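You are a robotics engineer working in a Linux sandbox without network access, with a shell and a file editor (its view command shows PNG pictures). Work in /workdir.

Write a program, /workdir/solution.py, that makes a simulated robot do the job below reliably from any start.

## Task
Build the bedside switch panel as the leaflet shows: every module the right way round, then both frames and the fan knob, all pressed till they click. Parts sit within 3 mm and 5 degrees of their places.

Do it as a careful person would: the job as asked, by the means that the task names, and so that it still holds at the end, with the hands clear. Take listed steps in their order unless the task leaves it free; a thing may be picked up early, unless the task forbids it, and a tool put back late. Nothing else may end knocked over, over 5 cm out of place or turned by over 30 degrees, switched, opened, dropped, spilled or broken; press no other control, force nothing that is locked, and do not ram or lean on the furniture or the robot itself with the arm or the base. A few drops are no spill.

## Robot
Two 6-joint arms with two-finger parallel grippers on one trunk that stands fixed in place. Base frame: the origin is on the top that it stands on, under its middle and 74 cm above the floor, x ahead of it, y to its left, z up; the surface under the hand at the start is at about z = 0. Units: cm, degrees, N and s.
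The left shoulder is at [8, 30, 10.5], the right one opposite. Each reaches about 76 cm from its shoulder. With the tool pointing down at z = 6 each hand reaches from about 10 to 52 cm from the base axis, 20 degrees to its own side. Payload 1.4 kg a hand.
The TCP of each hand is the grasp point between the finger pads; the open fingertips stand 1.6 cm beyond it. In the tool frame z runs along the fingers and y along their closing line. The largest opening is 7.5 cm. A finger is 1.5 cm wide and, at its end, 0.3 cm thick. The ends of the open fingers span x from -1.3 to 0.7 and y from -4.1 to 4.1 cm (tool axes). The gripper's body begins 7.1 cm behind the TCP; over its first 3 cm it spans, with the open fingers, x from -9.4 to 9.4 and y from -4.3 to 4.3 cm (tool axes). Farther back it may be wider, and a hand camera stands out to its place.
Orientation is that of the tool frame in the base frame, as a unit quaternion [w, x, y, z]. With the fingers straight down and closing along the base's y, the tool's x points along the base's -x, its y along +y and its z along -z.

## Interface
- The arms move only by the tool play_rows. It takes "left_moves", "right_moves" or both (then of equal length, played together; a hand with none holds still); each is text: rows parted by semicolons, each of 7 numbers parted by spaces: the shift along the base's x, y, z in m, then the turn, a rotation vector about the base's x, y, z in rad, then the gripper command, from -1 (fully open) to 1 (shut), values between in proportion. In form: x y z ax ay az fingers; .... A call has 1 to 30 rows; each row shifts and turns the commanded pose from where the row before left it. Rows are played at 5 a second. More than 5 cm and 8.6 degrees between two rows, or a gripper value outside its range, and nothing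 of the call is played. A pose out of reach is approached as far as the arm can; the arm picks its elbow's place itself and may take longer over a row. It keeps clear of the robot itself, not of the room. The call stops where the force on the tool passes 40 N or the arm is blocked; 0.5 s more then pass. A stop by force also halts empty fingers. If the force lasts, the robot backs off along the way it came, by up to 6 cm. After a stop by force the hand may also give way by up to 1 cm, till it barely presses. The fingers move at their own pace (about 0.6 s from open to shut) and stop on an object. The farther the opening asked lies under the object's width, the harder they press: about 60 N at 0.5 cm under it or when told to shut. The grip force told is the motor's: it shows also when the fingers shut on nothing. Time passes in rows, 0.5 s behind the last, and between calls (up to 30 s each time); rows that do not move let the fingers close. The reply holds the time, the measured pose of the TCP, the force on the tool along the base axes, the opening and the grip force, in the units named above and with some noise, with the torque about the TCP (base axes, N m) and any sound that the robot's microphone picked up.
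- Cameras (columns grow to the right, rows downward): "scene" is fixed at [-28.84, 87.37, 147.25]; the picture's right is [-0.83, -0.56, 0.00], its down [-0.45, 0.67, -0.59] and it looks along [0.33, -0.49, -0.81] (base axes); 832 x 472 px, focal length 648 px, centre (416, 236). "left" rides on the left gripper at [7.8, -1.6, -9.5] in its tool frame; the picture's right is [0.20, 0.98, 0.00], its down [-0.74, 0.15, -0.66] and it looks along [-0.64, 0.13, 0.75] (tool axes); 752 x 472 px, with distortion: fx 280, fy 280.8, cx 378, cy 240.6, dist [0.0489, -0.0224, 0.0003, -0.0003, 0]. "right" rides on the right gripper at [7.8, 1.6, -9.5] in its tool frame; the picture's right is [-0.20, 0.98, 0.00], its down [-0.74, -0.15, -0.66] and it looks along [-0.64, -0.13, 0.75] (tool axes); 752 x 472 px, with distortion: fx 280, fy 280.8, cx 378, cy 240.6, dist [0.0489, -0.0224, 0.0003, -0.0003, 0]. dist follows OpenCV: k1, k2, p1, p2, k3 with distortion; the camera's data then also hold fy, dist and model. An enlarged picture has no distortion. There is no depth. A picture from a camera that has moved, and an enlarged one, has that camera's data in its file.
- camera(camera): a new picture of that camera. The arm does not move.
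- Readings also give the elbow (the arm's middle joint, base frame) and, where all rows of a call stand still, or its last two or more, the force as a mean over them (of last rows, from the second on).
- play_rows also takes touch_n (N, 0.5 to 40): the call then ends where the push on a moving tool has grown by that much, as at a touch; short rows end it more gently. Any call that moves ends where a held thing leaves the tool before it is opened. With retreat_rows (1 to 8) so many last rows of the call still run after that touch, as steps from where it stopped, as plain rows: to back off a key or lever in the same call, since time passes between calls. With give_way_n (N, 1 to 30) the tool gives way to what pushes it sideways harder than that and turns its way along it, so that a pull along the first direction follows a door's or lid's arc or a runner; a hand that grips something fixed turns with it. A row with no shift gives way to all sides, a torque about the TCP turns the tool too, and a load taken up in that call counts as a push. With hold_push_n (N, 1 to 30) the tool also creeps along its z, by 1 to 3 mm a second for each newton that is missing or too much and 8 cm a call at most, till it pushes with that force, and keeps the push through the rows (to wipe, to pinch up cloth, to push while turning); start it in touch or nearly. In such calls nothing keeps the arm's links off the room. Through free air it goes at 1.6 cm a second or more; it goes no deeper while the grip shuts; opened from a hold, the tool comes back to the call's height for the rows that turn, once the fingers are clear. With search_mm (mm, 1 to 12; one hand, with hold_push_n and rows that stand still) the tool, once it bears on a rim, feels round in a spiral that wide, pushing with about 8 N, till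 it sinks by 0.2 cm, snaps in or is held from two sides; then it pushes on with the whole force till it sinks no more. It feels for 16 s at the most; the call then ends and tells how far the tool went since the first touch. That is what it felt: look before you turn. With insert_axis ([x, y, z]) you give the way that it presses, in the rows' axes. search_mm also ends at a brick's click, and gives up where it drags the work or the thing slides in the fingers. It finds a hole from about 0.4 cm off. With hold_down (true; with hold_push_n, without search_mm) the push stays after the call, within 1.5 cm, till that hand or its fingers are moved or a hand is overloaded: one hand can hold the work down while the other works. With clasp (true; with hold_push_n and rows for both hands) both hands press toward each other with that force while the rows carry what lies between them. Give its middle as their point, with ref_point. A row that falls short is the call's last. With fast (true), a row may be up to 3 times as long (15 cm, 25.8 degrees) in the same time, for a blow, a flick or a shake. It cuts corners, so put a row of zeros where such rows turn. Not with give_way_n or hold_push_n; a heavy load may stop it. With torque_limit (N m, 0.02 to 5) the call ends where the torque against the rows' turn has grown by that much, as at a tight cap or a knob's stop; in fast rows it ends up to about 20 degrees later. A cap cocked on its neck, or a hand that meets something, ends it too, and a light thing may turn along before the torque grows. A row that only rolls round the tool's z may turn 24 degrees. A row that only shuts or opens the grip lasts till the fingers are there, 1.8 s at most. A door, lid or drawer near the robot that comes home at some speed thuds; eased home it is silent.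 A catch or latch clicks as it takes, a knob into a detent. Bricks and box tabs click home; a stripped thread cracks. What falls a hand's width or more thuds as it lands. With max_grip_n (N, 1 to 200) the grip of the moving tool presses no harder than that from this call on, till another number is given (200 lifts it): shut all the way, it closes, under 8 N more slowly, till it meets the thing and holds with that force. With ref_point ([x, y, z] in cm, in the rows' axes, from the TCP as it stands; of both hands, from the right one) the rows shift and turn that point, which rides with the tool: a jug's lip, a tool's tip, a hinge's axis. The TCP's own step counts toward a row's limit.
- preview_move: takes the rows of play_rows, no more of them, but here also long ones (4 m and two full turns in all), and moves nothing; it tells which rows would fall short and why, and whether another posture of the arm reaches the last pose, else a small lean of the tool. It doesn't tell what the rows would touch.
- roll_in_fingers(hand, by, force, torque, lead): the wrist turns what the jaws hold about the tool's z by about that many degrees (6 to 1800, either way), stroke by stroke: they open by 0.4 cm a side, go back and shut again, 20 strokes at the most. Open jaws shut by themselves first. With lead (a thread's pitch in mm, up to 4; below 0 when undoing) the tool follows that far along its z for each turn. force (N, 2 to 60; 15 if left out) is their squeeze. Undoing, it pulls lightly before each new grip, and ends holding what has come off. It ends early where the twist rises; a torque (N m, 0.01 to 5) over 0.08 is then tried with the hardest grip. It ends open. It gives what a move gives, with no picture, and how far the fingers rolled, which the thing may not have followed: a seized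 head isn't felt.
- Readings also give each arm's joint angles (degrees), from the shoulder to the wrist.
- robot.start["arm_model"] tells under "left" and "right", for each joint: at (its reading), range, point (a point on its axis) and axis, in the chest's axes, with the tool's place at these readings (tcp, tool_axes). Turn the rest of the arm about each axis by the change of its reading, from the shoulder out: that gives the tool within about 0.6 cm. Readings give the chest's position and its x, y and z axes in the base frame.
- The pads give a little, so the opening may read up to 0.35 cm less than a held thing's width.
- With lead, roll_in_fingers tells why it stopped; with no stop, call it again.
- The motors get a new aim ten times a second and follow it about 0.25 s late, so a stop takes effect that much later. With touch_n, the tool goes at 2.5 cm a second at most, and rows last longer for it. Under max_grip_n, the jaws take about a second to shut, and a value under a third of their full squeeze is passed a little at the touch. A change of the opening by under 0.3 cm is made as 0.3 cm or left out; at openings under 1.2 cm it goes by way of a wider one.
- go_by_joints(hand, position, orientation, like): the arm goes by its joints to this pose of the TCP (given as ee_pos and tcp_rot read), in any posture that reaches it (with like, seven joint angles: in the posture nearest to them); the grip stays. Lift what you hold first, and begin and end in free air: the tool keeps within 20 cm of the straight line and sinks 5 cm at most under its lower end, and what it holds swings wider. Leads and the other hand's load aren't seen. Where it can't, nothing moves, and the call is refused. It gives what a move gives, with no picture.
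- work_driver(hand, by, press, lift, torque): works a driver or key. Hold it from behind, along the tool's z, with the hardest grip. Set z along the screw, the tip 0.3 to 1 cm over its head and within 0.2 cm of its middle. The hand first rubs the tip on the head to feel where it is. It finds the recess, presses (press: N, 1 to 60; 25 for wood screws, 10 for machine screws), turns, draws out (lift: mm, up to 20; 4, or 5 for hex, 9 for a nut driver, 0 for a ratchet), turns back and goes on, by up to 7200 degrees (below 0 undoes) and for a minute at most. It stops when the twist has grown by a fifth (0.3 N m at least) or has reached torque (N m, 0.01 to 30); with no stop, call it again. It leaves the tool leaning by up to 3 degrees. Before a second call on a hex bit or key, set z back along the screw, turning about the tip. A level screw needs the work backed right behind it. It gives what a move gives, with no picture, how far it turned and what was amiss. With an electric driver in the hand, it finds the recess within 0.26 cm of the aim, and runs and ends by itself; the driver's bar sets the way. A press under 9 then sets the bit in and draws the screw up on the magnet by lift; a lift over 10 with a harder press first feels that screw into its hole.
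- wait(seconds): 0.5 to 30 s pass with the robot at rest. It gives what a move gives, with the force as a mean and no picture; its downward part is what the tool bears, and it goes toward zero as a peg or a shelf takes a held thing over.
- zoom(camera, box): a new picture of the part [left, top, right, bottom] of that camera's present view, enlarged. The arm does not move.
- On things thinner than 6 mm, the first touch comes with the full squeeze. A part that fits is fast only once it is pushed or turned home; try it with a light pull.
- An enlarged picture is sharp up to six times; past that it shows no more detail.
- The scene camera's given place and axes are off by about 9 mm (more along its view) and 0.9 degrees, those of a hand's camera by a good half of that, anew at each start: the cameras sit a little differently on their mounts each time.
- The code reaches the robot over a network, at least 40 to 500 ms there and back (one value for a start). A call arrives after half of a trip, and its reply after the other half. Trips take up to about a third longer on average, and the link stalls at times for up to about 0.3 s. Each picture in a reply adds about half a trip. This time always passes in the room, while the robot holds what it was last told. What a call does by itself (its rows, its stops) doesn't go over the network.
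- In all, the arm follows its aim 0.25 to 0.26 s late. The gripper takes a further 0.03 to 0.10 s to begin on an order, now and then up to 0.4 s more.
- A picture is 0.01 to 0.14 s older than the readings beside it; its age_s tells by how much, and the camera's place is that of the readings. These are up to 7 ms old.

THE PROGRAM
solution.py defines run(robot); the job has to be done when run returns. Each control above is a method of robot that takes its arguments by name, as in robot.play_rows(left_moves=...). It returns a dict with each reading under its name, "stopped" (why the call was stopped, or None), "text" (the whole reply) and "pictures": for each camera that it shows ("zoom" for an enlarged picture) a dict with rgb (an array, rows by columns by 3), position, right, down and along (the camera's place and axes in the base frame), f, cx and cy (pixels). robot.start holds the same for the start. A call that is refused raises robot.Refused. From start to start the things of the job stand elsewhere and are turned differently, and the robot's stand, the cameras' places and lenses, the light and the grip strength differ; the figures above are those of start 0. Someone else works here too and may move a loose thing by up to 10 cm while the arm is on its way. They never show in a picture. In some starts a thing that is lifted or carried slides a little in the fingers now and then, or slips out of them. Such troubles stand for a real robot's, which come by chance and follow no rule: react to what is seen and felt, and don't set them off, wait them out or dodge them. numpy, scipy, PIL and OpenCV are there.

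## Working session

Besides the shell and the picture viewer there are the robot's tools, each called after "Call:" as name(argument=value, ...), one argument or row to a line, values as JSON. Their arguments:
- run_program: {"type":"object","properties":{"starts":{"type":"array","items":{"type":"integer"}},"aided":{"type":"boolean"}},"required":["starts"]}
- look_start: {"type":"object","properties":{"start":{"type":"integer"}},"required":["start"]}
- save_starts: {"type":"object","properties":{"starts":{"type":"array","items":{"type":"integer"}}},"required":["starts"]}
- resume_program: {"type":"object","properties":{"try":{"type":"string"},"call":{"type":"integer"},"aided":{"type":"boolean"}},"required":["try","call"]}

Start 0 reads:
time: 0.0
left_ee_pos: [39.81, 29.62, 11.28]
left_tcp_rot: [-0.008, 0.0, 1.0, -0.004]
left_wrist_force: [0.2, -0.2, 0.3]
left_moment: [0.0, 0.01, -0.01]
left_grip_width: 7.51
left_grip_force: 0.0
left_joint angles: [0.4, 25.5, 0.0, 76.1, 79.3, 89.6, 0.4]
left_elbow: [19.4, 29.89, 34.29]
right_ee_pos: [39.77, -29.71, 11.99]
right_tcp_rot: [-0.016, 0.002, 1.0, 0.002]
right_wrist_force: [0.8, -0.3, -0.2]
right_moment: [-0.01, 0.02, -0.02]
right_grip_width: 7.51
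right_grip_force: 0.0
right_joint angles: [0.3, 26.6, 0.0, 73.2, 82.1, 89.8, 0.5]
right_elbow: [19.79, -29.9, 34.09]
chest position: [0.0, 0.01, 10.5]
chest axes: [[1.0, 0.0, 0.0], [0.0, 1.0, 0.0], [0.0, 0.0, 1.0]]
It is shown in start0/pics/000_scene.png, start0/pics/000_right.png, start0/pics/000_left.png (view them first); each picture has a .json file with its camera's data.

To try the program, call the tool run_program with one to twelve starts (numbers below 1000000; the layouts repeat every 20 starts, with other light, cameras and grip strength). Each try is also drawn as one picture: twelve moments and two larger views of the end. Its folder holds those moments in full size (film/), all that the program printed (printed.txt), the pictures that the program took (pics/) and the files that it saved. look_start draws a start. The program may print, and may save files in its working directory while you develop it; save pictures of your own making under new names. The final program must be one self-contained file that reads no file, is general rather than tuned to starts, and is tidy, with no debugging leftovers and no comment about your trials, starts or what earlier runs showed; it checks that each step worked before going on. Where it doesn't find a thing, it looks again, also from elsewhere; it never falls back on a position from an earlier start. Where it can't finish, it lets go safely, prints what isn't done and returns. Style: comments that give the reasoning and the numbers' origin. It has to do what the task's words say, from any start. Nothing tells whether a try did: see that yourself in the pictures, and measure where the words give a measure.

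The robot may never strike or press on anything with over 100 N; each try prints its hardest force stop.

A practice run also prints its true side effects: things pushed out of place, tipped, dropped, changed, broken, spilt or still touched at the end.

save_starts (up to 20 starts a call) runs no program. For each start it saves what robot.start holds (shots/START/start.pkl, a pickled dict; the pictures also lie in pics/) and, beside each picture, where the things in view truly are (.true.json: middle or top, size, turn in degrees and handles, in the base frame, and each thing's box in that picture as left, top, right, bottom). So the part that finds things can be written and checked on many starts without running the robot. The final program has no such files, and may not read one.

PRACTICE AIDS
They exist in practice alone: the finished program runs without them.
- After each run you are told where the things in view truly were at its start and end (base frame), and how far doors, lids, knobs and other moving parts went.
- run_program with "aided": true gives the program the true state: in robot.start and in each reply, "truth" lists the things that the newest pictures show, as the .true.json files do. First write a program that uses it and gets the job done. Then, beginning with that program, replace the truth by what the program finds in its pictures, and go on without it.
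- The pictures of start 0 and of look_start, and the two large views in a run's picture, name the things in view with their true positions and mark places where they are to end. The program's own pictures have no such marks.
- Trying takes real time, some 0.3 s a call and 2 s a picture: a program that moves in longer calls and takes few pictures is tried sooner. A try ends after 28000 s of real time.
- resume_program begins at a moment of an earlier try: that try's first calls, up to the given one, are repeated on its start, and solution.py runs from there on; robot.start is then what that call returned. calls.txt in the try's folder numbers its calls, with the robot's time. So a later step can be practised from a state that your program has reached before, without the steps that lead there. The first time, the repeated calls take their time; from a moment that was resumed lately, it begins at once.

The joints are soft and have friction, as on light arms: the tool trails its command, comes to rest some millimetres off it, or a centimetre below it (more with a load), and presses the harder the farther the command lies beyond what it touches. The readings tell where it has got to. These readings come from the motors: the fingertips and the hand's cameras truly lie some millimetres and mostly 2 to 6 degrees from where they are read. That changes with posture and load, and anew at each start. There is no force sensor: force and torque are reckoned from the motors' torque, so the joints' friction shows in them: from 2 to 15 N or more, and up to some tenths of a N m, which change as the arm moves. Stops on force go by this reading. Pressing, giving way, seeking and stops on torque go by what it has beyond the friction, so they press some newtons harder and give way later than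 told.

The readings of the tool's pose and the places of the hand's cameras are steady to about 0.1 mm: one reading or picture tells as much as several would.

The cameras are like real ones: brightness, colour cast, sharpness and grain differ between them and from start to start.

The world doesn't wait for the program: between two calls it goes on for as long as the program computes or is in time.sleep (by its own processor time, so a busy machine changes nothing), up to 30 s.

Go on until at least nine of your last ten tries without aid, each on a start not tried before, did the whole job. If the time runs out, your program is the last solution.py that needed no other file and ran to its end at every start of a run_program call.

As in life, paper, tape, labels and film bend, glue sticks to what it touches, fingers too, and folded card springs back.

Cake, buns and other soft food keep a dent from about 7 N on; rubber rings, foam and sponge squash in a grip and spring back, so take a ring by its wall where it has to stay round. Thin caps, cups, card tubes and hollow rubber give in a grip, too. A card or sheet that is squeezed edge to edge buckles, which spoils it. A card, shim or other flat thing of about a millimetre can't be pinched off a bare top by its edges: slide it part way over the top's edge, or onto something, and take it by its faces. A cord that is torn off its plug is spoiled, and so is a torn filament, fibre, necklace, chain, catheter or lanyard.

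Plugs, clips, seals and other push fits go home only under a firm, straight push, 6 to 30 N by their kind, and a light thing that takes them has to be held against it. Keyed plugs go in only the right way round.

```bash
cd /workdir; ls -laR . | head -50; cat start0/pics/*.json; nproc; free -g; python3 --version
```

```text
.:
total 16
drwxr-xr-x  4 agent agent 4096 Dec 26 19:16 .
drwxr-xr-x 22 root  root  4096 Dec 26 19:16 ..
drwxr-xr-x  2 agent agent 4096 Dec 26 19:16 pics
drwxr-xr-x  3 agent agent 4096 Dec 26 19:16 start0

./pics:
total 8
drwxr-xr-x 2 agent agent 4096 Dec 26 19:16 .
drwxr-xr-x 4 agent agent 4096 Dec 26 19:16 ..

./start0:
total 12
drwxr-xr-x 3 agent agent 4096 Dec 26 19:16 .
drwxr-xr-x 4 agent agent 4096 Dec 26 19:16 ..
drwxr-xr-x 2 agent agent 4096 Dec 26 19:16 pics

./start0/pics:
total 1344
drwxr-xr-x 2 agent agent   4096 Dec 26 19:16 .
drwxr-xr-x 3 agent agent   4096 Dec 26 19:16 ..
-rw-r--r-- 1 agent agent    275 Jan  1  1970 000_left.json
-rw-r--r-- 1 agent agent 389595 Jan  1  1970 000_left.png
-rw-r--r-- 1 agent agent    276 Jan  1  1970 000_right.json
-rw-r--r-- 1 agent agent 470533 Jan  1  1970 000_right.png
-rw-r--r-- 1 agent agent    198 Jan  1  1970 000_scene.json
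-rw-r--r-- 1 agent agent 490510 Jan  1  1970 000_scene.png
{"position": [32.11, 28.15, 20.88], "right": [-0.2026, 0.9793, -0.0042], "down": [0.7487, 0.1577, 0.6438], "along": [0.6312, 0.1273, -0.7652], "f": 280.0, "cx": 378.0, "cy": 240.6, "fy": 280.8, "dist": [0.0489, -0.0224, 0.0003, -0.0003, 0], "model": "radial", "age_s": 0.118}{"position": [32.35, -28.09, 21.69], "right": [0.2059, 0.9786, -0.004], "down": [0.7594, -0.1572, 0.6314], "along": [0.6173, -0.1331, -0.7754], "f": 280.0, "cx": 378.0, "cy": 240.6, "fy": 280.8, "dist": [0.0489, -0.0224, 0.0003, -0.0003, 0], "model": "radial", "age_s": 0.114}{"position": [-28.84, 87.37, 147.25], "right": [-0.8298, -0.5581, 0.0], "down": [-0.4518, 0.6718, -0.5871], "along": [0.3276, -0.4871, -0.8095], "f": 648.4, "cx": 416.0, "cy": 236.0, "age_s": 0.093}2
               total        used        free      shared  buff/cache   available
Mem:               3           0           3           0           0           3
Swap:              0           0           0
Python 3.13.15
```

View /workdir/start0/pics/000_scene.png

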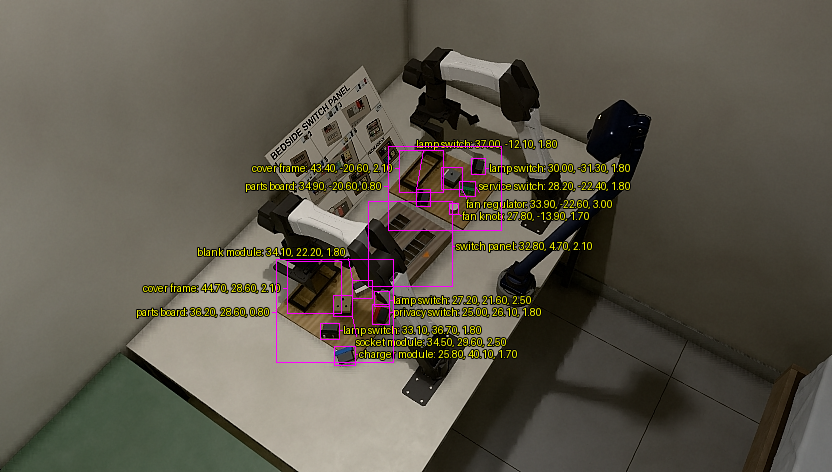

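View /workdir/start0/pics/000_right.png

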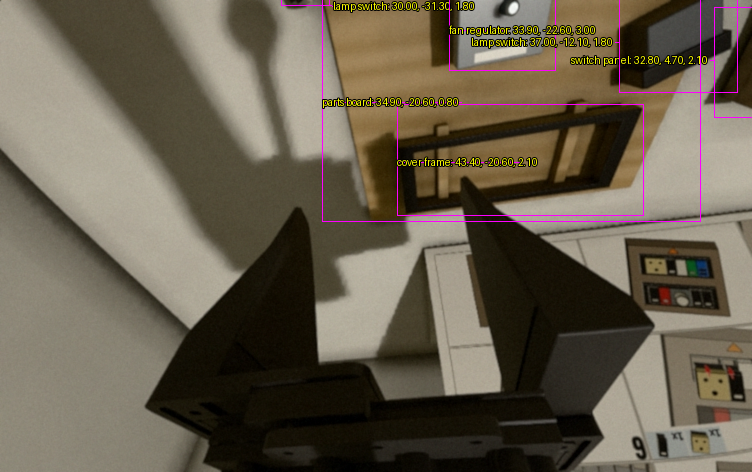

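View /workdir/start0/pics/000_left.png

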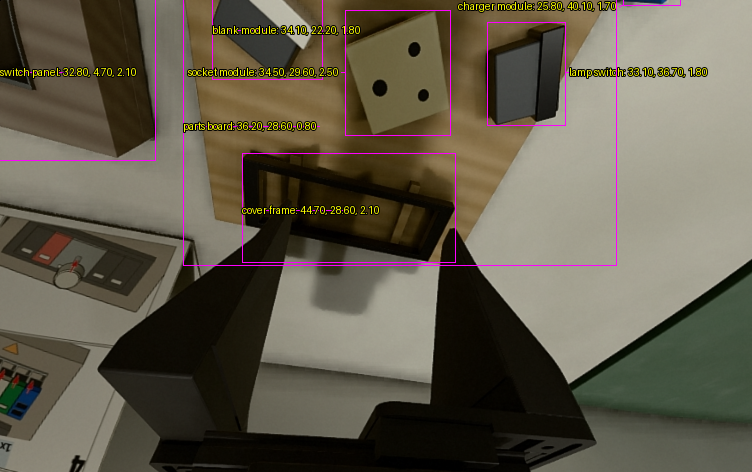

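Call:
save_starts(
  starts=[0,1,2,3,4,5,6,7,8,9,10,11,12,13,14,15,16,17,18,19],
)

```text
shots/0: start.pkl, pics/000_scene.true.json, pics/000_right.true.json, pics/000_left.true.json
shots/1: start.pkl, pics/000_scene.true.json, pics/000_right.true.json, pics/000_left.true.json
shots/2: start.pkl, pics/000_scene.true.json, pics/000_right.true.json, pics/000_left.true.json
shots/3: start.pkl, pics/000_scene.true.json, pics/000_right.true.json, pics/000_left.true.json
shots/4: start.pkl, pics/000_scene.true.json, pics/000_right.true.json, pics/000_left.true.json
shots/5: start.pkl, pics/000_scene.true.json, pics/000_right.true.json, pics/000_left.true.json
shots/6: start.pkl, pics/000_scene.true.json, pics/000_right.true.json, pics/000_left.true.json
shots/7: start.pkl, pics/000_scene.true.json, pics/000_right.true.json, pics/000_left.true.json
shots/8: start.pkl, pics/000_scene.true.json, pics/000_right.true.json, pics/000_left.true.json
shots/9: start.pkl, pics/000_scene.true.json, pics/000_right.true.json, pics/000_left.true.json
shots/10: start.pkl, pics/000_scene.true.json, pics/000_right.true.json, pics/000_left.true.json
shots/11: start.pkl, pics/000_scene.true.json, pics/000_right.true.json, pics/000_left.true.json
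shots/12: start.pkl, pics/000_scene.true.json, pics/000_right.true.json, pics/000_left.true.json
shots/13: start.pkl, pics/000_scene.true.json, pics/000_right.true.json, pics/000_left.true.json
shots/14: start.pkl, pics/000_scene.true.json, pics/000_right.true.json, pics/000_left.true.json
shots/15: start.pkl, pics/000_scene.true.json, pics/000_right.true.json, pics/000_left.true.json
shots/16: start.pkl, pics/000_scene.true.json, pics/000_right.true.json, pics/000_left.true.json
shots/17: start.pkl, pics/000_scene.true.json, pics/000_right.true.json, pics/000_left.true.json
shots/18: start.pkl, pics/000_scene.true.json, pics/000_right.true.json, pics/000_left.true.json
shots/19: start.pkl, pics/000_scene.true.json, pics/000_right.true.json, pics/000_left.true.json
```

Call:
look_start(
  start=1,
)

```text
time: 0.0
left_ee_pos: [39.55, 29.6, 11.41]
left_tcp_rot: [-0.013, -0.001, 1.0, -0.003]
left_wrist_force: [0.4, 0.5, 0.3]
left_moment: [-0.01, 0.0, -0.04]
left_grip_width: 7.5
left_grip_force: 0.1
left_joint angles: [0.4, 25.6, 0.0, 75.9, 80.0, 89.6, 0.5]
left_elbow: [19.41, 29.91, 34.31]
right_ee_pos: [39.93, -29.67, 11.59]
right_tcp_rot: [-0.013, 0.0, 1.0, 0.002]
right_wrist_force: [-0.5, -0.2, 0.1]
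right_moment: [-0.02, -0.02, -0.02]
right_grip_width: 7.5
right_grip_force: 0.0
right_joint angles: [0.4, 26.5, 0.0, 74.1, 80.9, 89.8, 0.4]
right_elbow: [19.8, -29.92, 34.1]
chest position: [0.01, -0.01, 10.5]
chest axes: [[1.0, 0.0, 0.0], [0.0, 1.0, 0.0], [0.0, 0.0, 1.0]]
pictures: runs/002_start1/pics/000_scene.png, runs/002_start1/pics/000_right.png, runs/002_start1/pics/000_left.png
```

```bash
cd /workdir; ls shots/0 shots/0/pics; python3 -c "
import pickle,pprint,json
s=pickle.load(open('shots/0/start.pkl','rb'))
for k,v in s.items():
    if k=='pictures':
        for c,p in v.items(): print(c,{a:(b if a!='rgb' else b.shape) for a,b in p.items()})
    else: print(k,':',v)
for t in json.load(open('shots/0/pics/000_scene.true.json')): print(t)
"; cat shots/0/pics/000_scene.true.json | head -c 600; pip list 2>/dev/null
```

```text
shots/0:
pics
start.pkl

shots/0/pics:
000_left.json
000_left.png
000_left.true.json
000_right.json
000_right.png
000_right.true.json
000_scene.json
000_scene.png
000_scene.true.json
stopped : None
text : time: 0.0
left_ee_pos: [39.81, 29.62, 11.28]
left_tcp_rot: [-0.008, 0.0, 1.0, -0.004]
left_wrist_force: [0.2, -0.2, 0.3]
left_moment: [0.0, 0.01, -0.01]
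left_grip_width: 7.51
left_grip_force: 0.0
left_joint angles: [0.4, 25.5, 0.0, 76.1, 79.3, 89.6, 0.4]
left_elbow: [19.4, 29.89, 34.29]
right_ee_pos: [39.77, -29.71, 11.99]
right_tcp_rot: [-0.016, 0.002, 1.0, 0.002]
right_wrist_force: [0.8, -0.3, -0.2]
right_moment: [-0.01, 0.02, -0.02]
right_grip_width: 7.51
right_grip_force: 0.0
right_joint angles: [0.3, 26.6, 0.0, 73.2, 82.1, 89.8, 0.5]
right_elbow: [19.79, -29.9, 34.09]
chest position: [0.0, 0.01, 10.5]
chest axes: [[1.0, 0.0, 0.0], [0.0, 1.0, 0.0], [0.0, 0.0, 1.0]]
time : 0.0
left_ee_pos : [39.81, 29.62, 11.28]
left_tcp_rot : [-0.008, 0.0, 1.0, -0.004]
left_wrist_force : [0.2, -0.2, 0.3]
left_moment : [0.0, 0.01, -0.01]
left_grip_width : 7.51
left_grip_force : 0.0
left_joint angles : [0.4, 25.5, 0.0, 76.1, 79.3, 89.6, 0.4]
left_elbow : [19.4, 29.89, 34.29]
right_ee_pos : [39.77, -29.71, 11.99]
right_tcp_rot : [-0.016, 0.002, 1.0, 0.002]
right_wrist_force : [0.8, -0.3, -0.2]
right_moment : [-0.01, 0.02, -0.02]
right_grip_width : 7.51
right_grip_force : 0.0
right_joint angles : [0.3, 26.6, 0.0, 73.2, 82.1, 89.8, 0.5]
right_elbow : [19.79, -29.9, 34.09]
chest position : [0.0, 0.01, 10.5]
chest axes : [[1.0, 0.0, 0.0], [0.0, 1.0, 0.0], [0.0, 0.0, 1.0]]
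scene {'position': array([-28.84,  87.37, 147.25]), 'right': array([-0.8298, -0.5581,  0.    ]), 'down': array([-0.4518,  0.6718, -0.5871]), 'along': array([ 0.3276, -0.4871, -0.8095]), 'f': 648.4, 'cx': 416.0, 'cy': 236.0, 'age_s': 0.093, 'rgb': (472, 832, 3)}
right {'position': array([ 32.35, -28.09,  21.69]), 'right': array([ 0.2059,  0.9786, -0.004 ]), 'down': array([ 0.7594, -0.1572,  0.6314]), 'along': array([ 0.6173, -0.1331, -0.7754]), 'f': 280.0, 'cx': 378.0, 'cy': 240.6, 'fy': 280.8, 'dist': array([ 0.0489, -0.0224,  0.0003, -0.0003,  0.    ]), 'model': 'radial', 'age_s': 0.114, 'rgb': (472, 752, 3)}
left {'position': array([32.11, 28.15, 20.88]), 'right': array([-0.2026,  0.9793, -0.0042]), 'down': array([0.7487, 0.1577, 0.6438]), 'along': array([ 0.6312,  0.1273, -0.7652]), 'f': 280.0, 'cx': 378.0, 'cy': 240.6, 'fy': 280.8, 'dist': array([ 0.0489, -0.0224,  0.0003, -0.0003,  0.    ]), 'model': 'radial', 'age_s': 0.118, 'rgb': (472, 752, 3)}
arm_model : {'left': {'at': [0.42, 25.55, 0.0, 76.11, 79.26, 89.62, 0.42], 'range': [[-148.0, 173.0], [-88.0, 118.0], [0.0, 0.0], [2.0, 175.0], [-88.0, 88.0], [2.0, 178.0], [-118.0, 118.0]], 'point': [[6.0, 30.0, -4.09], [8.0, 29.98, 0.0], [8.0, 29.98, 0.0], [19.39, 29.9, 23.82], [44.59, 29.72, 24.75], [48.42, 29.69, 17.29], [44.42, 29.7, 13.82]], 'axis': [[0.0, 0.0, -1.0], [0.0073, 1.0, 0.0], [0.0, 0.0, 0.0], [0.0073, 1.0, 0.0], [0.0073, 1.0, 0.0], [0.9998, -0.0073, -0.016], [0.016, 0.0065, 0.9999]], 'slides': [False, False, False, False, False, False, False], 'tcp': [39.81, 29.61, 0.79], 'tool_axes': [[-0.9999, 0.0, 0.016], [-0.0001, 1.0, -0.0065], [-0.016, -0.0065, -0.9999]]}, 'right': {'at': [0.33, 26.57, 0.0, 73.2, 82.13, 89.76, 0.5], 'range': [[-148.0, 173.0], [-88.0, 118.0], [0.0, 0.0], [2.0, 175.0], [-88.0, 88.0],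 [2.0, 178.0], [-118.0, 118.0]], 'point': [[6.0, -30.0, -4.09], [8.0, -29.99, 0.0], [8.0, -29.99, 0.0], [19.81, -29.92, 23.62], [44.97, -29.77, 25.37], [48.67, -29.75, 17.84], [44.61, -29.76, 14.45]], 'axis': [[0.0, 0.0, 1.0], [-0.0058, 1.0, 0.0], [0.0, 0.0, 0.0], [-0.0058, 1.0, 0.0], [-0.0058, 1.0, 0.0], [-0.9994, -0.0058, 0.0331], [-0.0331, 0.0041, -0.9994]], 'slides': [False, False, False, False, False, False, False], 'tcp': [39.78, -29.7, 1.5], 'tool_axes': [[-0.9995, 0.0029, 0.0331], [0.003, 1.0, 0.004], [-0.0331, 0.0041, -0.9994]]}}
time_s
things
{"time_s": 0.0, "things": [{"name": "switch panel", "centre": [32.8, 4.7, 2.1], "size": [20.0, 19.0, 4.2], "yaw": -94.0, "tilt": 0, "foot_top_z": [0.0, 4.2], "box": [368, 201, 452, 286]}, {"name": "lamp switch", "centre": [30.0, -31.3, 1.8], "size": [2.2, 4.5, 3.3], "yaw": -161.0, "tilt": 86, "foot_top_z": [0.7, 3.0], "box": [471, 158, 485, 174]}, {"name": "lamp switch", "centre": [33.1, 36.7, 1.8], "size": [2.2, 4.5, 3.3], "yaw": -60.0, "tilt": 86, "foot_top_z": [0.7, 3.0], "box": [320, 323, 339, 339]}, {"name": "fan regulator", "centre": [33.9, -22.6, 3.0], "size": [4.4, 4.5, 4.4], "yaw": -9
```

View /workdir/runs/002_start1/pics/000_scene.png

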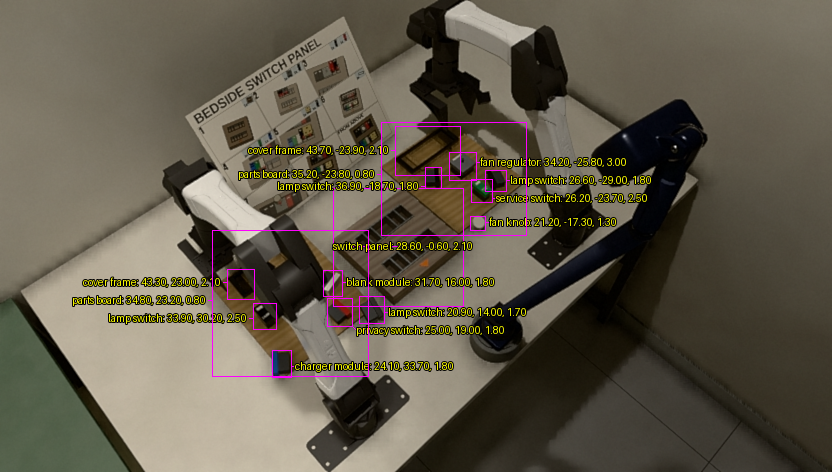

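```bash
cd /workdir; python3 -c "
import json
for s in range(0,6):
  print('start',s)
  for t in json.load(open(f'shots/{s}/pics/000_scene.true.json'))['things']: print('  ',{k:v for k,v in t.items() if k!='box'})
"; python3 -m pip list 2>/dev/null; python3 -c "import cv2,scipy,numpy;print(cv2.__version__,scipy.__version__,numpy.__version__)"
```

```text
start 0
   {'name': 'switch panel', 'centre': [32.8, 4.7, 2.1], 'size': [20.0, 19.0, 4.2], 'yaw': -94.0, 'tilt': 0, 'foot_top_z': [0.0, 4.2]}
   {'name': 'lamp switch', 'centre': [30.0, -31.3, 1.8], 'size': [2.2, 4.5, 3.3], 'yaw': -161.0, 'tilt': 86, 'foot_top_z': [0.7, 3.0]}
   {'name': 'lamp switch', 'centre': [33.1, 36.7, 1.8], 'size': [2.2, 4.5, 3.3], 'yaw': -60.0, 'tilt': 86, 'foot_top_z': [0.7, 3.0]}
   {'name': 'fan regulator', 'centre': [33.9, -22.6, 3.0], 'size': [4.4, 4.5, 4.4], 'yaw': -90.0, 'tilt': 0, 'foot_top_z': [0.8, 5.2]}
   {'name': 'privacy switch', 'centre': [25.0, 26.1, 1.8], 'size': [2.2, 4.5, 3.3], 'yaw': -163.0, 'tilt': 86, 'foot_top_z': [0.7, 3.0]}
   {'name': 'lamp switch', 'centre': [27.2, 21.6, 2.5], 'size': [2.2, 4.5, 3.3], 'yaw': -90.0, 'tilt': 0, 'foot_top_z': [0.8, 4.1]}
   {'name': 'charger module', 'centre': [25.8, 40.1, 1.7], 'size': [2.2, 4.5, 3.3], 'yaw': 98.0, 'tilt': 75, 'foot_top_z': [-0.3, 3.7]}
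   {'name': 'service switch', 'centre': [28.2, -22.4, 1.8], 'size': [2.2, 4.5, 3.3], 'yaw': -73.0, 'tilt': 86, 'foot_top_z': [0.7, 3.0]}
   {'name': 'blank module', 'centre': [34.1, 22.2, 1.8], 'size': [2.2, 4.5, 3.3], 'yaw': -26.0, 'tilt': 86, 'foot_top_z': [0.7, 3.0]}
   {'name': 'lamp switch', 'centre': [37.0, -12.1, 1.8], 'size': [2.2, 4.5, 3.3], 'yaw': -159.0, 'tilt': 86, 'foot_top_z': [0.7, 3.0]}
   {'name': 'socket module', 'centre': [34.5, 29.6, 2.5], 'size': [4.4, 4.5, 3.3], 'yaw': -148.0, 'tilt': 0, 'foot_top_z': [0.8, 4.1]}
   {'name': 'cover frame', 'centre': [44.7, 28.6, 2.1], 'size': [15.6, 5.8, 1.0], 'yaw': -90.0, 'tilt': 0, 'foot_top_z': [1.6, 2.6]}
   {'name': 'cover frame', 'centre': [43.4, -20.6, 2.1], 'size': [15.6, 5.8, 1.0], 'yaw': -90.0, 'tilt': 0, 'foot_top_z': [1.6, 2.6]}
   {'name': 'fan knob', 'centre': [27.8, -13.9, 1.7], 'size': [2.8, 2.8, 1.8], 'yaw': 12.0, 'tilt': 0, 'foot_top_z': [0.8, 2.6]}
   {'name': 'parts board', 'centre': [36.2, 28.6, 0.8], 'size': [22.0, 26.0, 1.6], 'yaw': -90.0, 'tilt': 0, 'foot_top_z': [0.0, 1.6]}
   {'name': 'parts board', 'centre': [34.9, -20.6, 0.8], 'size': [22.0, 26.0, 1.6], 'yaw': -90.0, 'tilt': 0, 'foot_top_z': [0.0, 1.6]}
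start 1
   {'name': 'switch panel', 'centre': [28.6, -0.6, 2.1], 'size': [20.0, 19.0, 4.2], 'yaw': -90.0, 'tilt': 0, 'foot_top_z': [0.0, 4.2]}
   {'name': 'lamp switch', 'centre': [26.6, -29.0, 1.8], 'size': [2.2, 4.5, 3.3], 'yaw': -118.0, 'tilt': 86, 'foot_top_z': [0.7, 3.0]}
   {'name': 'lamp switch', 'centre': [33.9, 30.2, 2.5], 'size': [2.2, 4.5, 3.3], 'yaw': -91.0, 'tilt': 0, 'foot_top_z': [0.8, 4.1]}
   {'name': 'fan regulator', 'centre': [34.2, -25.8, 3.0], 'size': [4.4, 4.5, 4.4], 'yaw': -91.0, 'tilt': 0, 'foot_top_z': [0.8, 5.2]}
   {'name': 'privacy switch', 'centre': [25.0, 19.0, 1.8], 'size': [2.2, 4.5, 3.3], 'yaw': 91.0, 'tilt': 86, 'foot_top_z': [0.7, 3.0]}
   {'name': 'lamp switch', 'centre': [20.9, 14.0, 1.7], 'size': [2.2, 4.5, 3.3], 'yaw': 166.0, 'tilt': 89, 'foot_top_z': [0.0, 3.4]}
   {'name': 'charger module', 'centre': [24.1, 33.7, 1.8], 'size': [2.2, 4.5, 3.3], 'yaw': -126.0, 'tilt': 86, 'foot_top_z': [0.7, 3.0]}
   {'name': 'service switch', 'centre': [26.2, -23.7, 2.5], 'size': [2.2, 4.5, 3.3], 'yaw': -91.0, 'tilt': 0, 'foot_top_z': [0.8, 4.1]}
   {'name': 'blank module', 'centre': [31.7, 16.0, 1.8], 'size': [2.2, 4.5, 3.3], 'yaw': 17.0, 'tilt': 86, 'foot_top_z': [0.7, 3.0]}
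   {'name': 'lamp switch', 'centre': [36.9, -18.7, 1.8], 'size': [2.2, 4.5, 3.3], 'yaw': 49.0, 'tilt': 86, 'foot_top_z': [0.7, 3.0]}
   {'name': 'socket module', 'centre': [33.8, 22.9, 2.5], 'size': [4.4, 4.5, 3.3], 'yaw': -91.0, 'tilt': 0, 'foot_top_z': [0.8, 4.1]}
   {'name': 'cover frame', 'centre': [43.3, 23.0, 2.1], 'size': [15.6, 5.8, 1.0], 'yaw': -91.0, 'tilt': 0, 'foot_top_z': [1.6, 2.6]}
   {'name': 'cover frame', 'centre': [43.7, -23.9, 2.1], 'size': [15.6, 5.8, 1.0], 'yaw': -91.0, 'tilt': 0, 'foot_top_z': [1.6, 2.6]}
   {'name': 'fan knob', 'centre': [21.2, -17.3, 1.3], 'size': [2.8, 2.8, 1.8], 'yaw': -74.0, 'tilt': 22, 'foot_top_z': [-0.2, 2.8]}
   {'name': 'parts board', 'centre': [35.2, -23.8, 0.8], 'size': [22.0, 26.0, 1.6], 'yaw': -91.0, 'tilt': 0, 'foot_top_z': [0.0, 1.6]}
   {'name': 'parts board', 'centre': [34.8, 23.2, 0.8], 'size': [22.0, 26.0, 1.6], 'yaw': -91.0, 'tilt': 0, 'foot_top_z': [0.0, 1.6]}
start 2
   {'name': 'switch panel', 'centre': [36.1, -1.3, 2.1], 'size': [20.0, 19.0, 4.2], 'yaw': -98.0, 'tilt': 0, 'foot_top_z': [0.0, 4.2]}
   {'name': 'lamp switch', 'centre': [26.8, -33.0, 1.8], 'size': [2.2, 4.5, 3.3], 'yaw': -123.0, 'tilt': 86, 'foot_top_z': [0.7, 3.0]}
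   {'name': 'lamp switch', 'centre': [33.9, 30.5, 2.5], 'size': [2.2, 4.5, 3.3], 'yaw': -90.0, 'tilt': 0, 'foot_top_z': [0.8, 4.1]}
   {'name': 'fan regulator', 'centre': [33.9, -27.5, 3.0], 'size': [4.4, 4.5, 4.4], 'yaw': -90.0, 'tilt': 0, 'foot_top_z': [0.8, 5.2]}
   {'name': 'privacy switch', 'centre': [24.0, 23.2, 1.8], 'size': [2.2, 4.5, 3.3], 'yaw': 167.0, 'tilt': 86, 'foot_top_z': [0.7, 3.0]}
   {'name': 'lamp switch', 'centre': [25.9, 16.5, 2.5], 'size': [2.2, 4.5, 3.3], 'yaw': -90.0, 'tilt': 0, 'foot_top_z': [0.8, 4.1]}
   {'name': 'charger module', 'centre': [23.5, 32.8, 1.8], 'size': [2.2, 4.5, 3.3], 'yaw': -169.0, 'tilt': 86, 'foot_top_z': [0.7, 3.0]}
   {'name': 'service switch', 'centre': [25.9, -25.5, 2.5], 'size': [2.2, 4.5, 3.3], 'yaw': -90.0, 'tilt': 0, 'foot_top_z': [0.8, 4.1]}
   {'name': 'blank module', 'centre': [30.6, 16.4, 1.8], 'size': [2.2, 4.5, 3.3], 'yaw': -177.0, 'tilt': 86, 'foot_top_z': [0.7, 3.0]}
   {'name': 'lamp switch', 'centre': [33.9, -18.5, 2.5], 'size': [2.2, 4.5, 3.3], 'yaw': -90.0, 'tilt': 0, 'foot_top_z': [0.8, 4.1]}
   {'name': 'socket module', 'centre': [33.9, 23.2, 2.5], 'size': [4.4, 4.5, 3.3], 'yaw': -90.0, 'tilt': 0, 'foot_top_z': [0.8, 4.1]}
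   {'name': 'cover frame', 'centre': [43.4, 23.5, 2.1], 'size': [15.6, 5.8, 1.0], 'yaw': -90.0, 'tilt': 0, 'foot_top_z': [1.6, 2.6]}
   {'name': 'cover frame', 'centre': [43.4, -25.5, 2.1], 'size': [15.6, 5.8, 1.0], 'yaw': -90.0, 'tilt': 0, 'foot_top_z': [1.6, 2.6]}
   {'name': 'fan knob', 'centre': [28.5, -17.7, 1.7], 'size': [2.8, 2.8, 1.8], 'yaw': 9.0, 'tilt': 0, 'foot_top_z': [0.8, 2.6]}
   {'name': 'parts board', 'centre': [34.9, -25.5, 0.8], 'size': [22.0, 26.0, 1.6], 'yaw': -90.0, 'tilt': 0, 'foot_top_z': [0.0, 1.6]}
   {'name': 'parts board', 'centre': [34.9, 23.5, 0.8], 'size': [22.0, 26.0, 1.6], 'yaw': -90.0, 'tilt': 0, 'foot_top_z': [0.0, 1.6]}
start 3
   {'name': 'switch panel', 'centre': [26.0, -6.8, 2.1], 'size': [20.0, 19.0, 4.2], 'yaw': 179.0, 'tilt': 0, 'foot_top_z': [0.0, 4.2]}
   {'name': 'lamp switch', 'centre': [23.5, -38.0, 1.8], 'size': [2.2, 4.5, 3.3], 'yaw': 107.0, 'tilt': 86, 'foot_top_z': [0.7, 3.0]}
   {'name': 'lamp switch', 'centre': [34.9, 25.2, 2.5], 'size': [2.2, 4.5, 3.3], 'yaw': -90.0, 'tilt': 0, 'foot_top_z': [0.8, 4.1]}
   {'name': 'fan regulator', 'centre': [33.9, -32.5, 3.0], 'size': [4.4, 4.5, 4.4], 'yaw': -90.0, 'tilt': 0, 'foot_top_z': [0.8, 5.2]}
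   {'name': 'privacy switch', 'centre': [24.6, 20.6, 1.8], 'size': [2.2, 4.5, 3.3], 'yaw': -41.0, 'tilt': 86, 'foot_top_z': [0.7, 3.0]}
   {'name': 'lamp switch', 'centre': [21.9, 11.7, 1.6], 'size': [2.2, 4.5, 3.3], 'yaw': -171.0, 'tilt': 84, 'foot_top_z': [-0.2, 3.5]}
   {'name': 'charger module', 'centre': [25.1, 26.5, 1.8], 'size': [2.2, 4.5, 3.3], 'yaw': -72.0, 'tilt': 86, 'foot_top_z': [0.7, 3.0]}
   {'name': 'service switch', 'centre': [25.9, -32.8, 1.8], 'size': [2.2, 4.5, 3.3], 'yaw': -19.0, 'tilt': 86, 'foot_top_z': [0.7, 3.0]}
   {'name': 'blank module', 'centre': [34.9, 10.7, 2.5], 'size': [2.2, 4.5, 3.3], 'yaw': -90.0, 'tilt': 0, 'foot_top_z': [0.8, 4.1]}
   {'name': 'lamp switch', 'centre': [31.2, -23.4, 1.8], 'size': [2.2, 4.5, 3.3], 'yaw': -171.0, 'tilt': 86, 'foot_top_z': [0.7, 3.0]}
   {'name': 'socket module', 'centre': [32.9, 19.6, 2.5], 'size': [4.4, 4.5, 3.3], 'yaw': -101.0, 'tilt': 0, 'foot_top_z': [0.8, 4.1]}
   {'name': 'cover frame', 'centre': [44.4, 18.2, 2.1], 'size': [15.6, 5.8, 1.0], 'yaw': -90.0, 'tilt': 0, 'foot_top_z': [1.6, 2.6]}
   {'name': 'cover frame', 'centre': [43.4, -30.5, 2.1], 'size': [15.6, 5.8, 1.0], 'yaw': -90.0, 'tilt': 0, 'foot_top_z': [1.6, 2.6]}
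   {'name': 'fan knob', 'centre': [21.2, -20.1, 1.4], 'size': [2.8, 2.8, 1.8], 'yaw': -153.0, 'tilt': 31, 'foot_top_z': [-0.3, 3.2]}
   {'name': 'parts board', 'centre': [34.9, -30.5, 0.8], 'size': [22.0, 26.0, 1.6], 'yaw': -90.0, 'tilt': 0, 'foot_top_z': [0.0, 1.6]}
   {'name': 'parts board', 'centre': [35.9, 18.2, 0.8], 'size': [22.0, 26.0, 1.6], 'yaw': -90.0, 'tilt': 0, 'foot_top_z': [0.0, 1.6]}
start 4
   {'name': 'switch panel', 'centre': [33.8, -2.2, 2.1], 'size': [20.0, 19.0, 4.2], 'yaw': -94.0, 'tilt': 0, 'foot_top_z': [0.0, 4.2]}
   {'name': 'lamp switch', 'centre': [33.7, 31.7, 2.5], 'size': [2.2, 4.5, 3.3], 'yaw': -89.0, 'tilt': 0, 'foot_top_z': [0.8, 4.1]}
   {'name': 'fan regulator', 'centre': [33.9, -27.5, 3.0], 'size': [4.4, 4.5, 4.4], 'yaw': -90.0, 'tilt': 0, 'foot_top_z': [0.8, 5.2]}
   {'name': 'privacy switch', 'centre': [25.8, 24.6, 2.5], 'size': [2.2, 4.5, 3.3], 'yaw': -89.0, 'tilt': 0, 'foot_top_z': [0.8, 4.1]}
   {'name': 'lamp switch', 'centre': [27.1, 16.7, 1.8], 'size': [2.2, 4.5, 3.3], 'yaw': -156.0, 'tilt': 86, 'foot_top_z': [0.7, 3.0]}
   {'name': 'charger module', 'centre': [25.7, 31.6, 2.5], 'size': [2.2, 4.5, 3.3], 'yaw': -89.0, 'tilt': 0, 'foot_top_z': [0.8, 4.1]}
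   {'name': 'service switch', 'centre': [28.3, -29.7, 1.8], 'size': [2.2, 4.5, 3.3], 'yaw': 71.0, 'tilt': 86, 'foot_top_z': [0.7, 3.0]}
   {'name': 'blank module', 'centre': [33.9, 17.2, 2.5], 'size': [2.2, 4.5, 3.3], 'yaw': -89.0, 'tilt': 0, 'foot_top_z': [0.8, 4.1]}
   {'name': 'lamp switch', 'centre': [29.9, -18.9, 1.8], 'size': [2.2, 4.5, 3.3], 'yaw': 178.0, 'tilt': 86, 'foot_top_z': [0.7, 3.0]}
   {'name': 'socket module', 'centre': [33.8, 24.4, 2.5], 'size': [4.4, 4.5, 3.3], 'yaw': -89.0, 'tilt': 0, 'foot_top_z': [0.8, 4.1]}
   {'name': 'cover frame', 'centre': [43.3, 24.8, 2.1], 'size': [15.6, 5.8, 1.0], 'yaw': -89.0, 'tilt': 0, 'foot_top_z': [1.6, 2.6]}
   {'name': 'cover frame', 'centre': [43.4, -25.5, 2.1], 'size': [15.6, 5.8, 1.0], 'yaw': -90.0, 'tilt': 0, 'foot_top_z': [1.6, 2.6]}
   {'name': 'fan knob', 'centre': [25.9, -18.5, 1.7], 'size': [2.8, 2.8, 1.8], 'yaw': -90.0, 'tilt': 0, 'foot_top_z': [0.8, 2.6]}
   {'name': 'parts board', 'centre': [34.8, 24.7, 0.8], 'size': [22.0, 26.0, 1.6], 'yaw': -89.0, 'tilt': 0, 'foot_top_z': [0.0, 1.6]}
   {'name': 'parts board', 'centre': [34.9, -25.5, 0.8], 'size': [22.0, 26.0, 1.6], 'yaw': -90.0, 'tilt': 0, 'foot_top_z': [0.0, 1.6]}
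   {'name': 'leaflet', 'centre': [60.9, 7.6, 13.3], 'size': [42.0, 19.3, 26.5], 'yaw': -95.0, 'tilt': 0, 'foot_top_z': [0.0, 26.5]}
start 5
   {'name': 'switch panel', 'centre': [33.3, -1.3, 2.1], 'size': [20.0, 19.0, 4.2], 'yaw': -81.0, 'tilt': 0, 'foot_top_z': [0.0, 4.2]}
   {'name': 'lamp switch', 'centre': [28.3, -31.5, 1.8], 'size': [2.2, 4.5, 3.3], 'yaw': -90.0, 'tilt': 86, 'foot_top_z': [0.7, 3.0]}
   {'name': 'lamp switch', 'centre': [33.9, 30.5, 2.5], 'size': [2.2, 4.5, 3.3], 'yaw': -90.0, 'tilt': 0, 'foot_top_z': [0.8, 4.1]}
   {'name': 'fan regulator', 'centre': [34.2, -24.6, 3.0], 'size': [4.4, 4.5, 4.4], 'yaw': 71.0, 'tilt': 0, 'foot_top_z': [0.8, 5.2]}
   {'name': 'privacy switch', 'centre': [25.2, 21.6, 1.8], 'size': [2.2, 4.5, 3.3], 'yaw': 113.0, 'tilt': 86, 'foot_top_z': [0.7, 3.0]}
   {'name': 'charger module', 'centre': [25.9, 31.6, 1.8], 'size': [2.2, 4.5, 3.3], 'yaw': -93.0, 'tilt': 86, 'foot_top_z': [0.7, 3.0]}
   {'name': 'service switch', 'centre': [25.9, -25.5, 2.5], 'size': [2.2, 4.5, 3.3], 'yaw': -90.0, 'tilt': 0, 'foot_top_z': [0.8, 4.1]}
   {'name': 'blank module', 'centre': [33.9, 16.0, 2.5], 'size': [2.2, 4.5, 3.3], 'yaw': -90.0, 'tilt': 0, 'foot_top_z': [0.8, 4.1]}
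   {'name': 'lamp switch', 'centre': [33.9, -18.5, 2.5], 'size': [2.2, 4.5, 3.3], 'yaw': -90.0, 'tilt': 0, 'foot_top_z': [0.8, 4.1]}
   {'name': 'socket module', 'centre': [33.9, 23.2, 2.5], 'size': [4.4, 4.5, 3.3], 'yaw': -90.0, 'tilt': 0, 'foot_top_z': [0.8, 4.1]}
   {'name': 'cover frame', 'centre': [43.4, 23.5, 2.1], 'size': [15.6, 5.8, 1.0], 'yaw': -90.0, 'tilt': 0, 'foot_top_z': [1.6, 2.6]}
   {'name': 'cover frame', 'centre': [43.4, -25.5, 2.1], 'size': [15.6, 5.8, 1.0], 'yaw': -90.0, 'tilt': 0, 'foot_top_z': [1.6, 2.6]}
   {'name': 'fan knob', 'centre': [23.6, -17.4, 1.7], 'size': [2.8, 2.8, 1.8], 'yaw': 11.0, 'tilt': 0, 'foot_top_z': [0.8, 2.6]}
   {'name': 'parts board', 'centre': [34.9, -25.5, 0.8], 'size': [22.0, 26.0, 1.6], 'yaw': -90.0, 'tilt': 0, 'foot_top_z': [0.0, 1.6]}
   {'name': 'parts board', 'centre': [34.9, 23.5, 0.8], 'size': [22.0, 26.0, 1.6], 'yaw': -90.0, 'tilt': 0, 'foot_top_z': [0.0, 1.6]}
   {'name': 'leaflet', 'centre': [61.7, -7.1, 13.3], 'size': [42.0, 19.3, 26.5], 'yaw': -91.0, 'tilt': 0, 'foot_top_z': [0.0, 26.5]}
4.12.0 1.16.1 2.3.5
```

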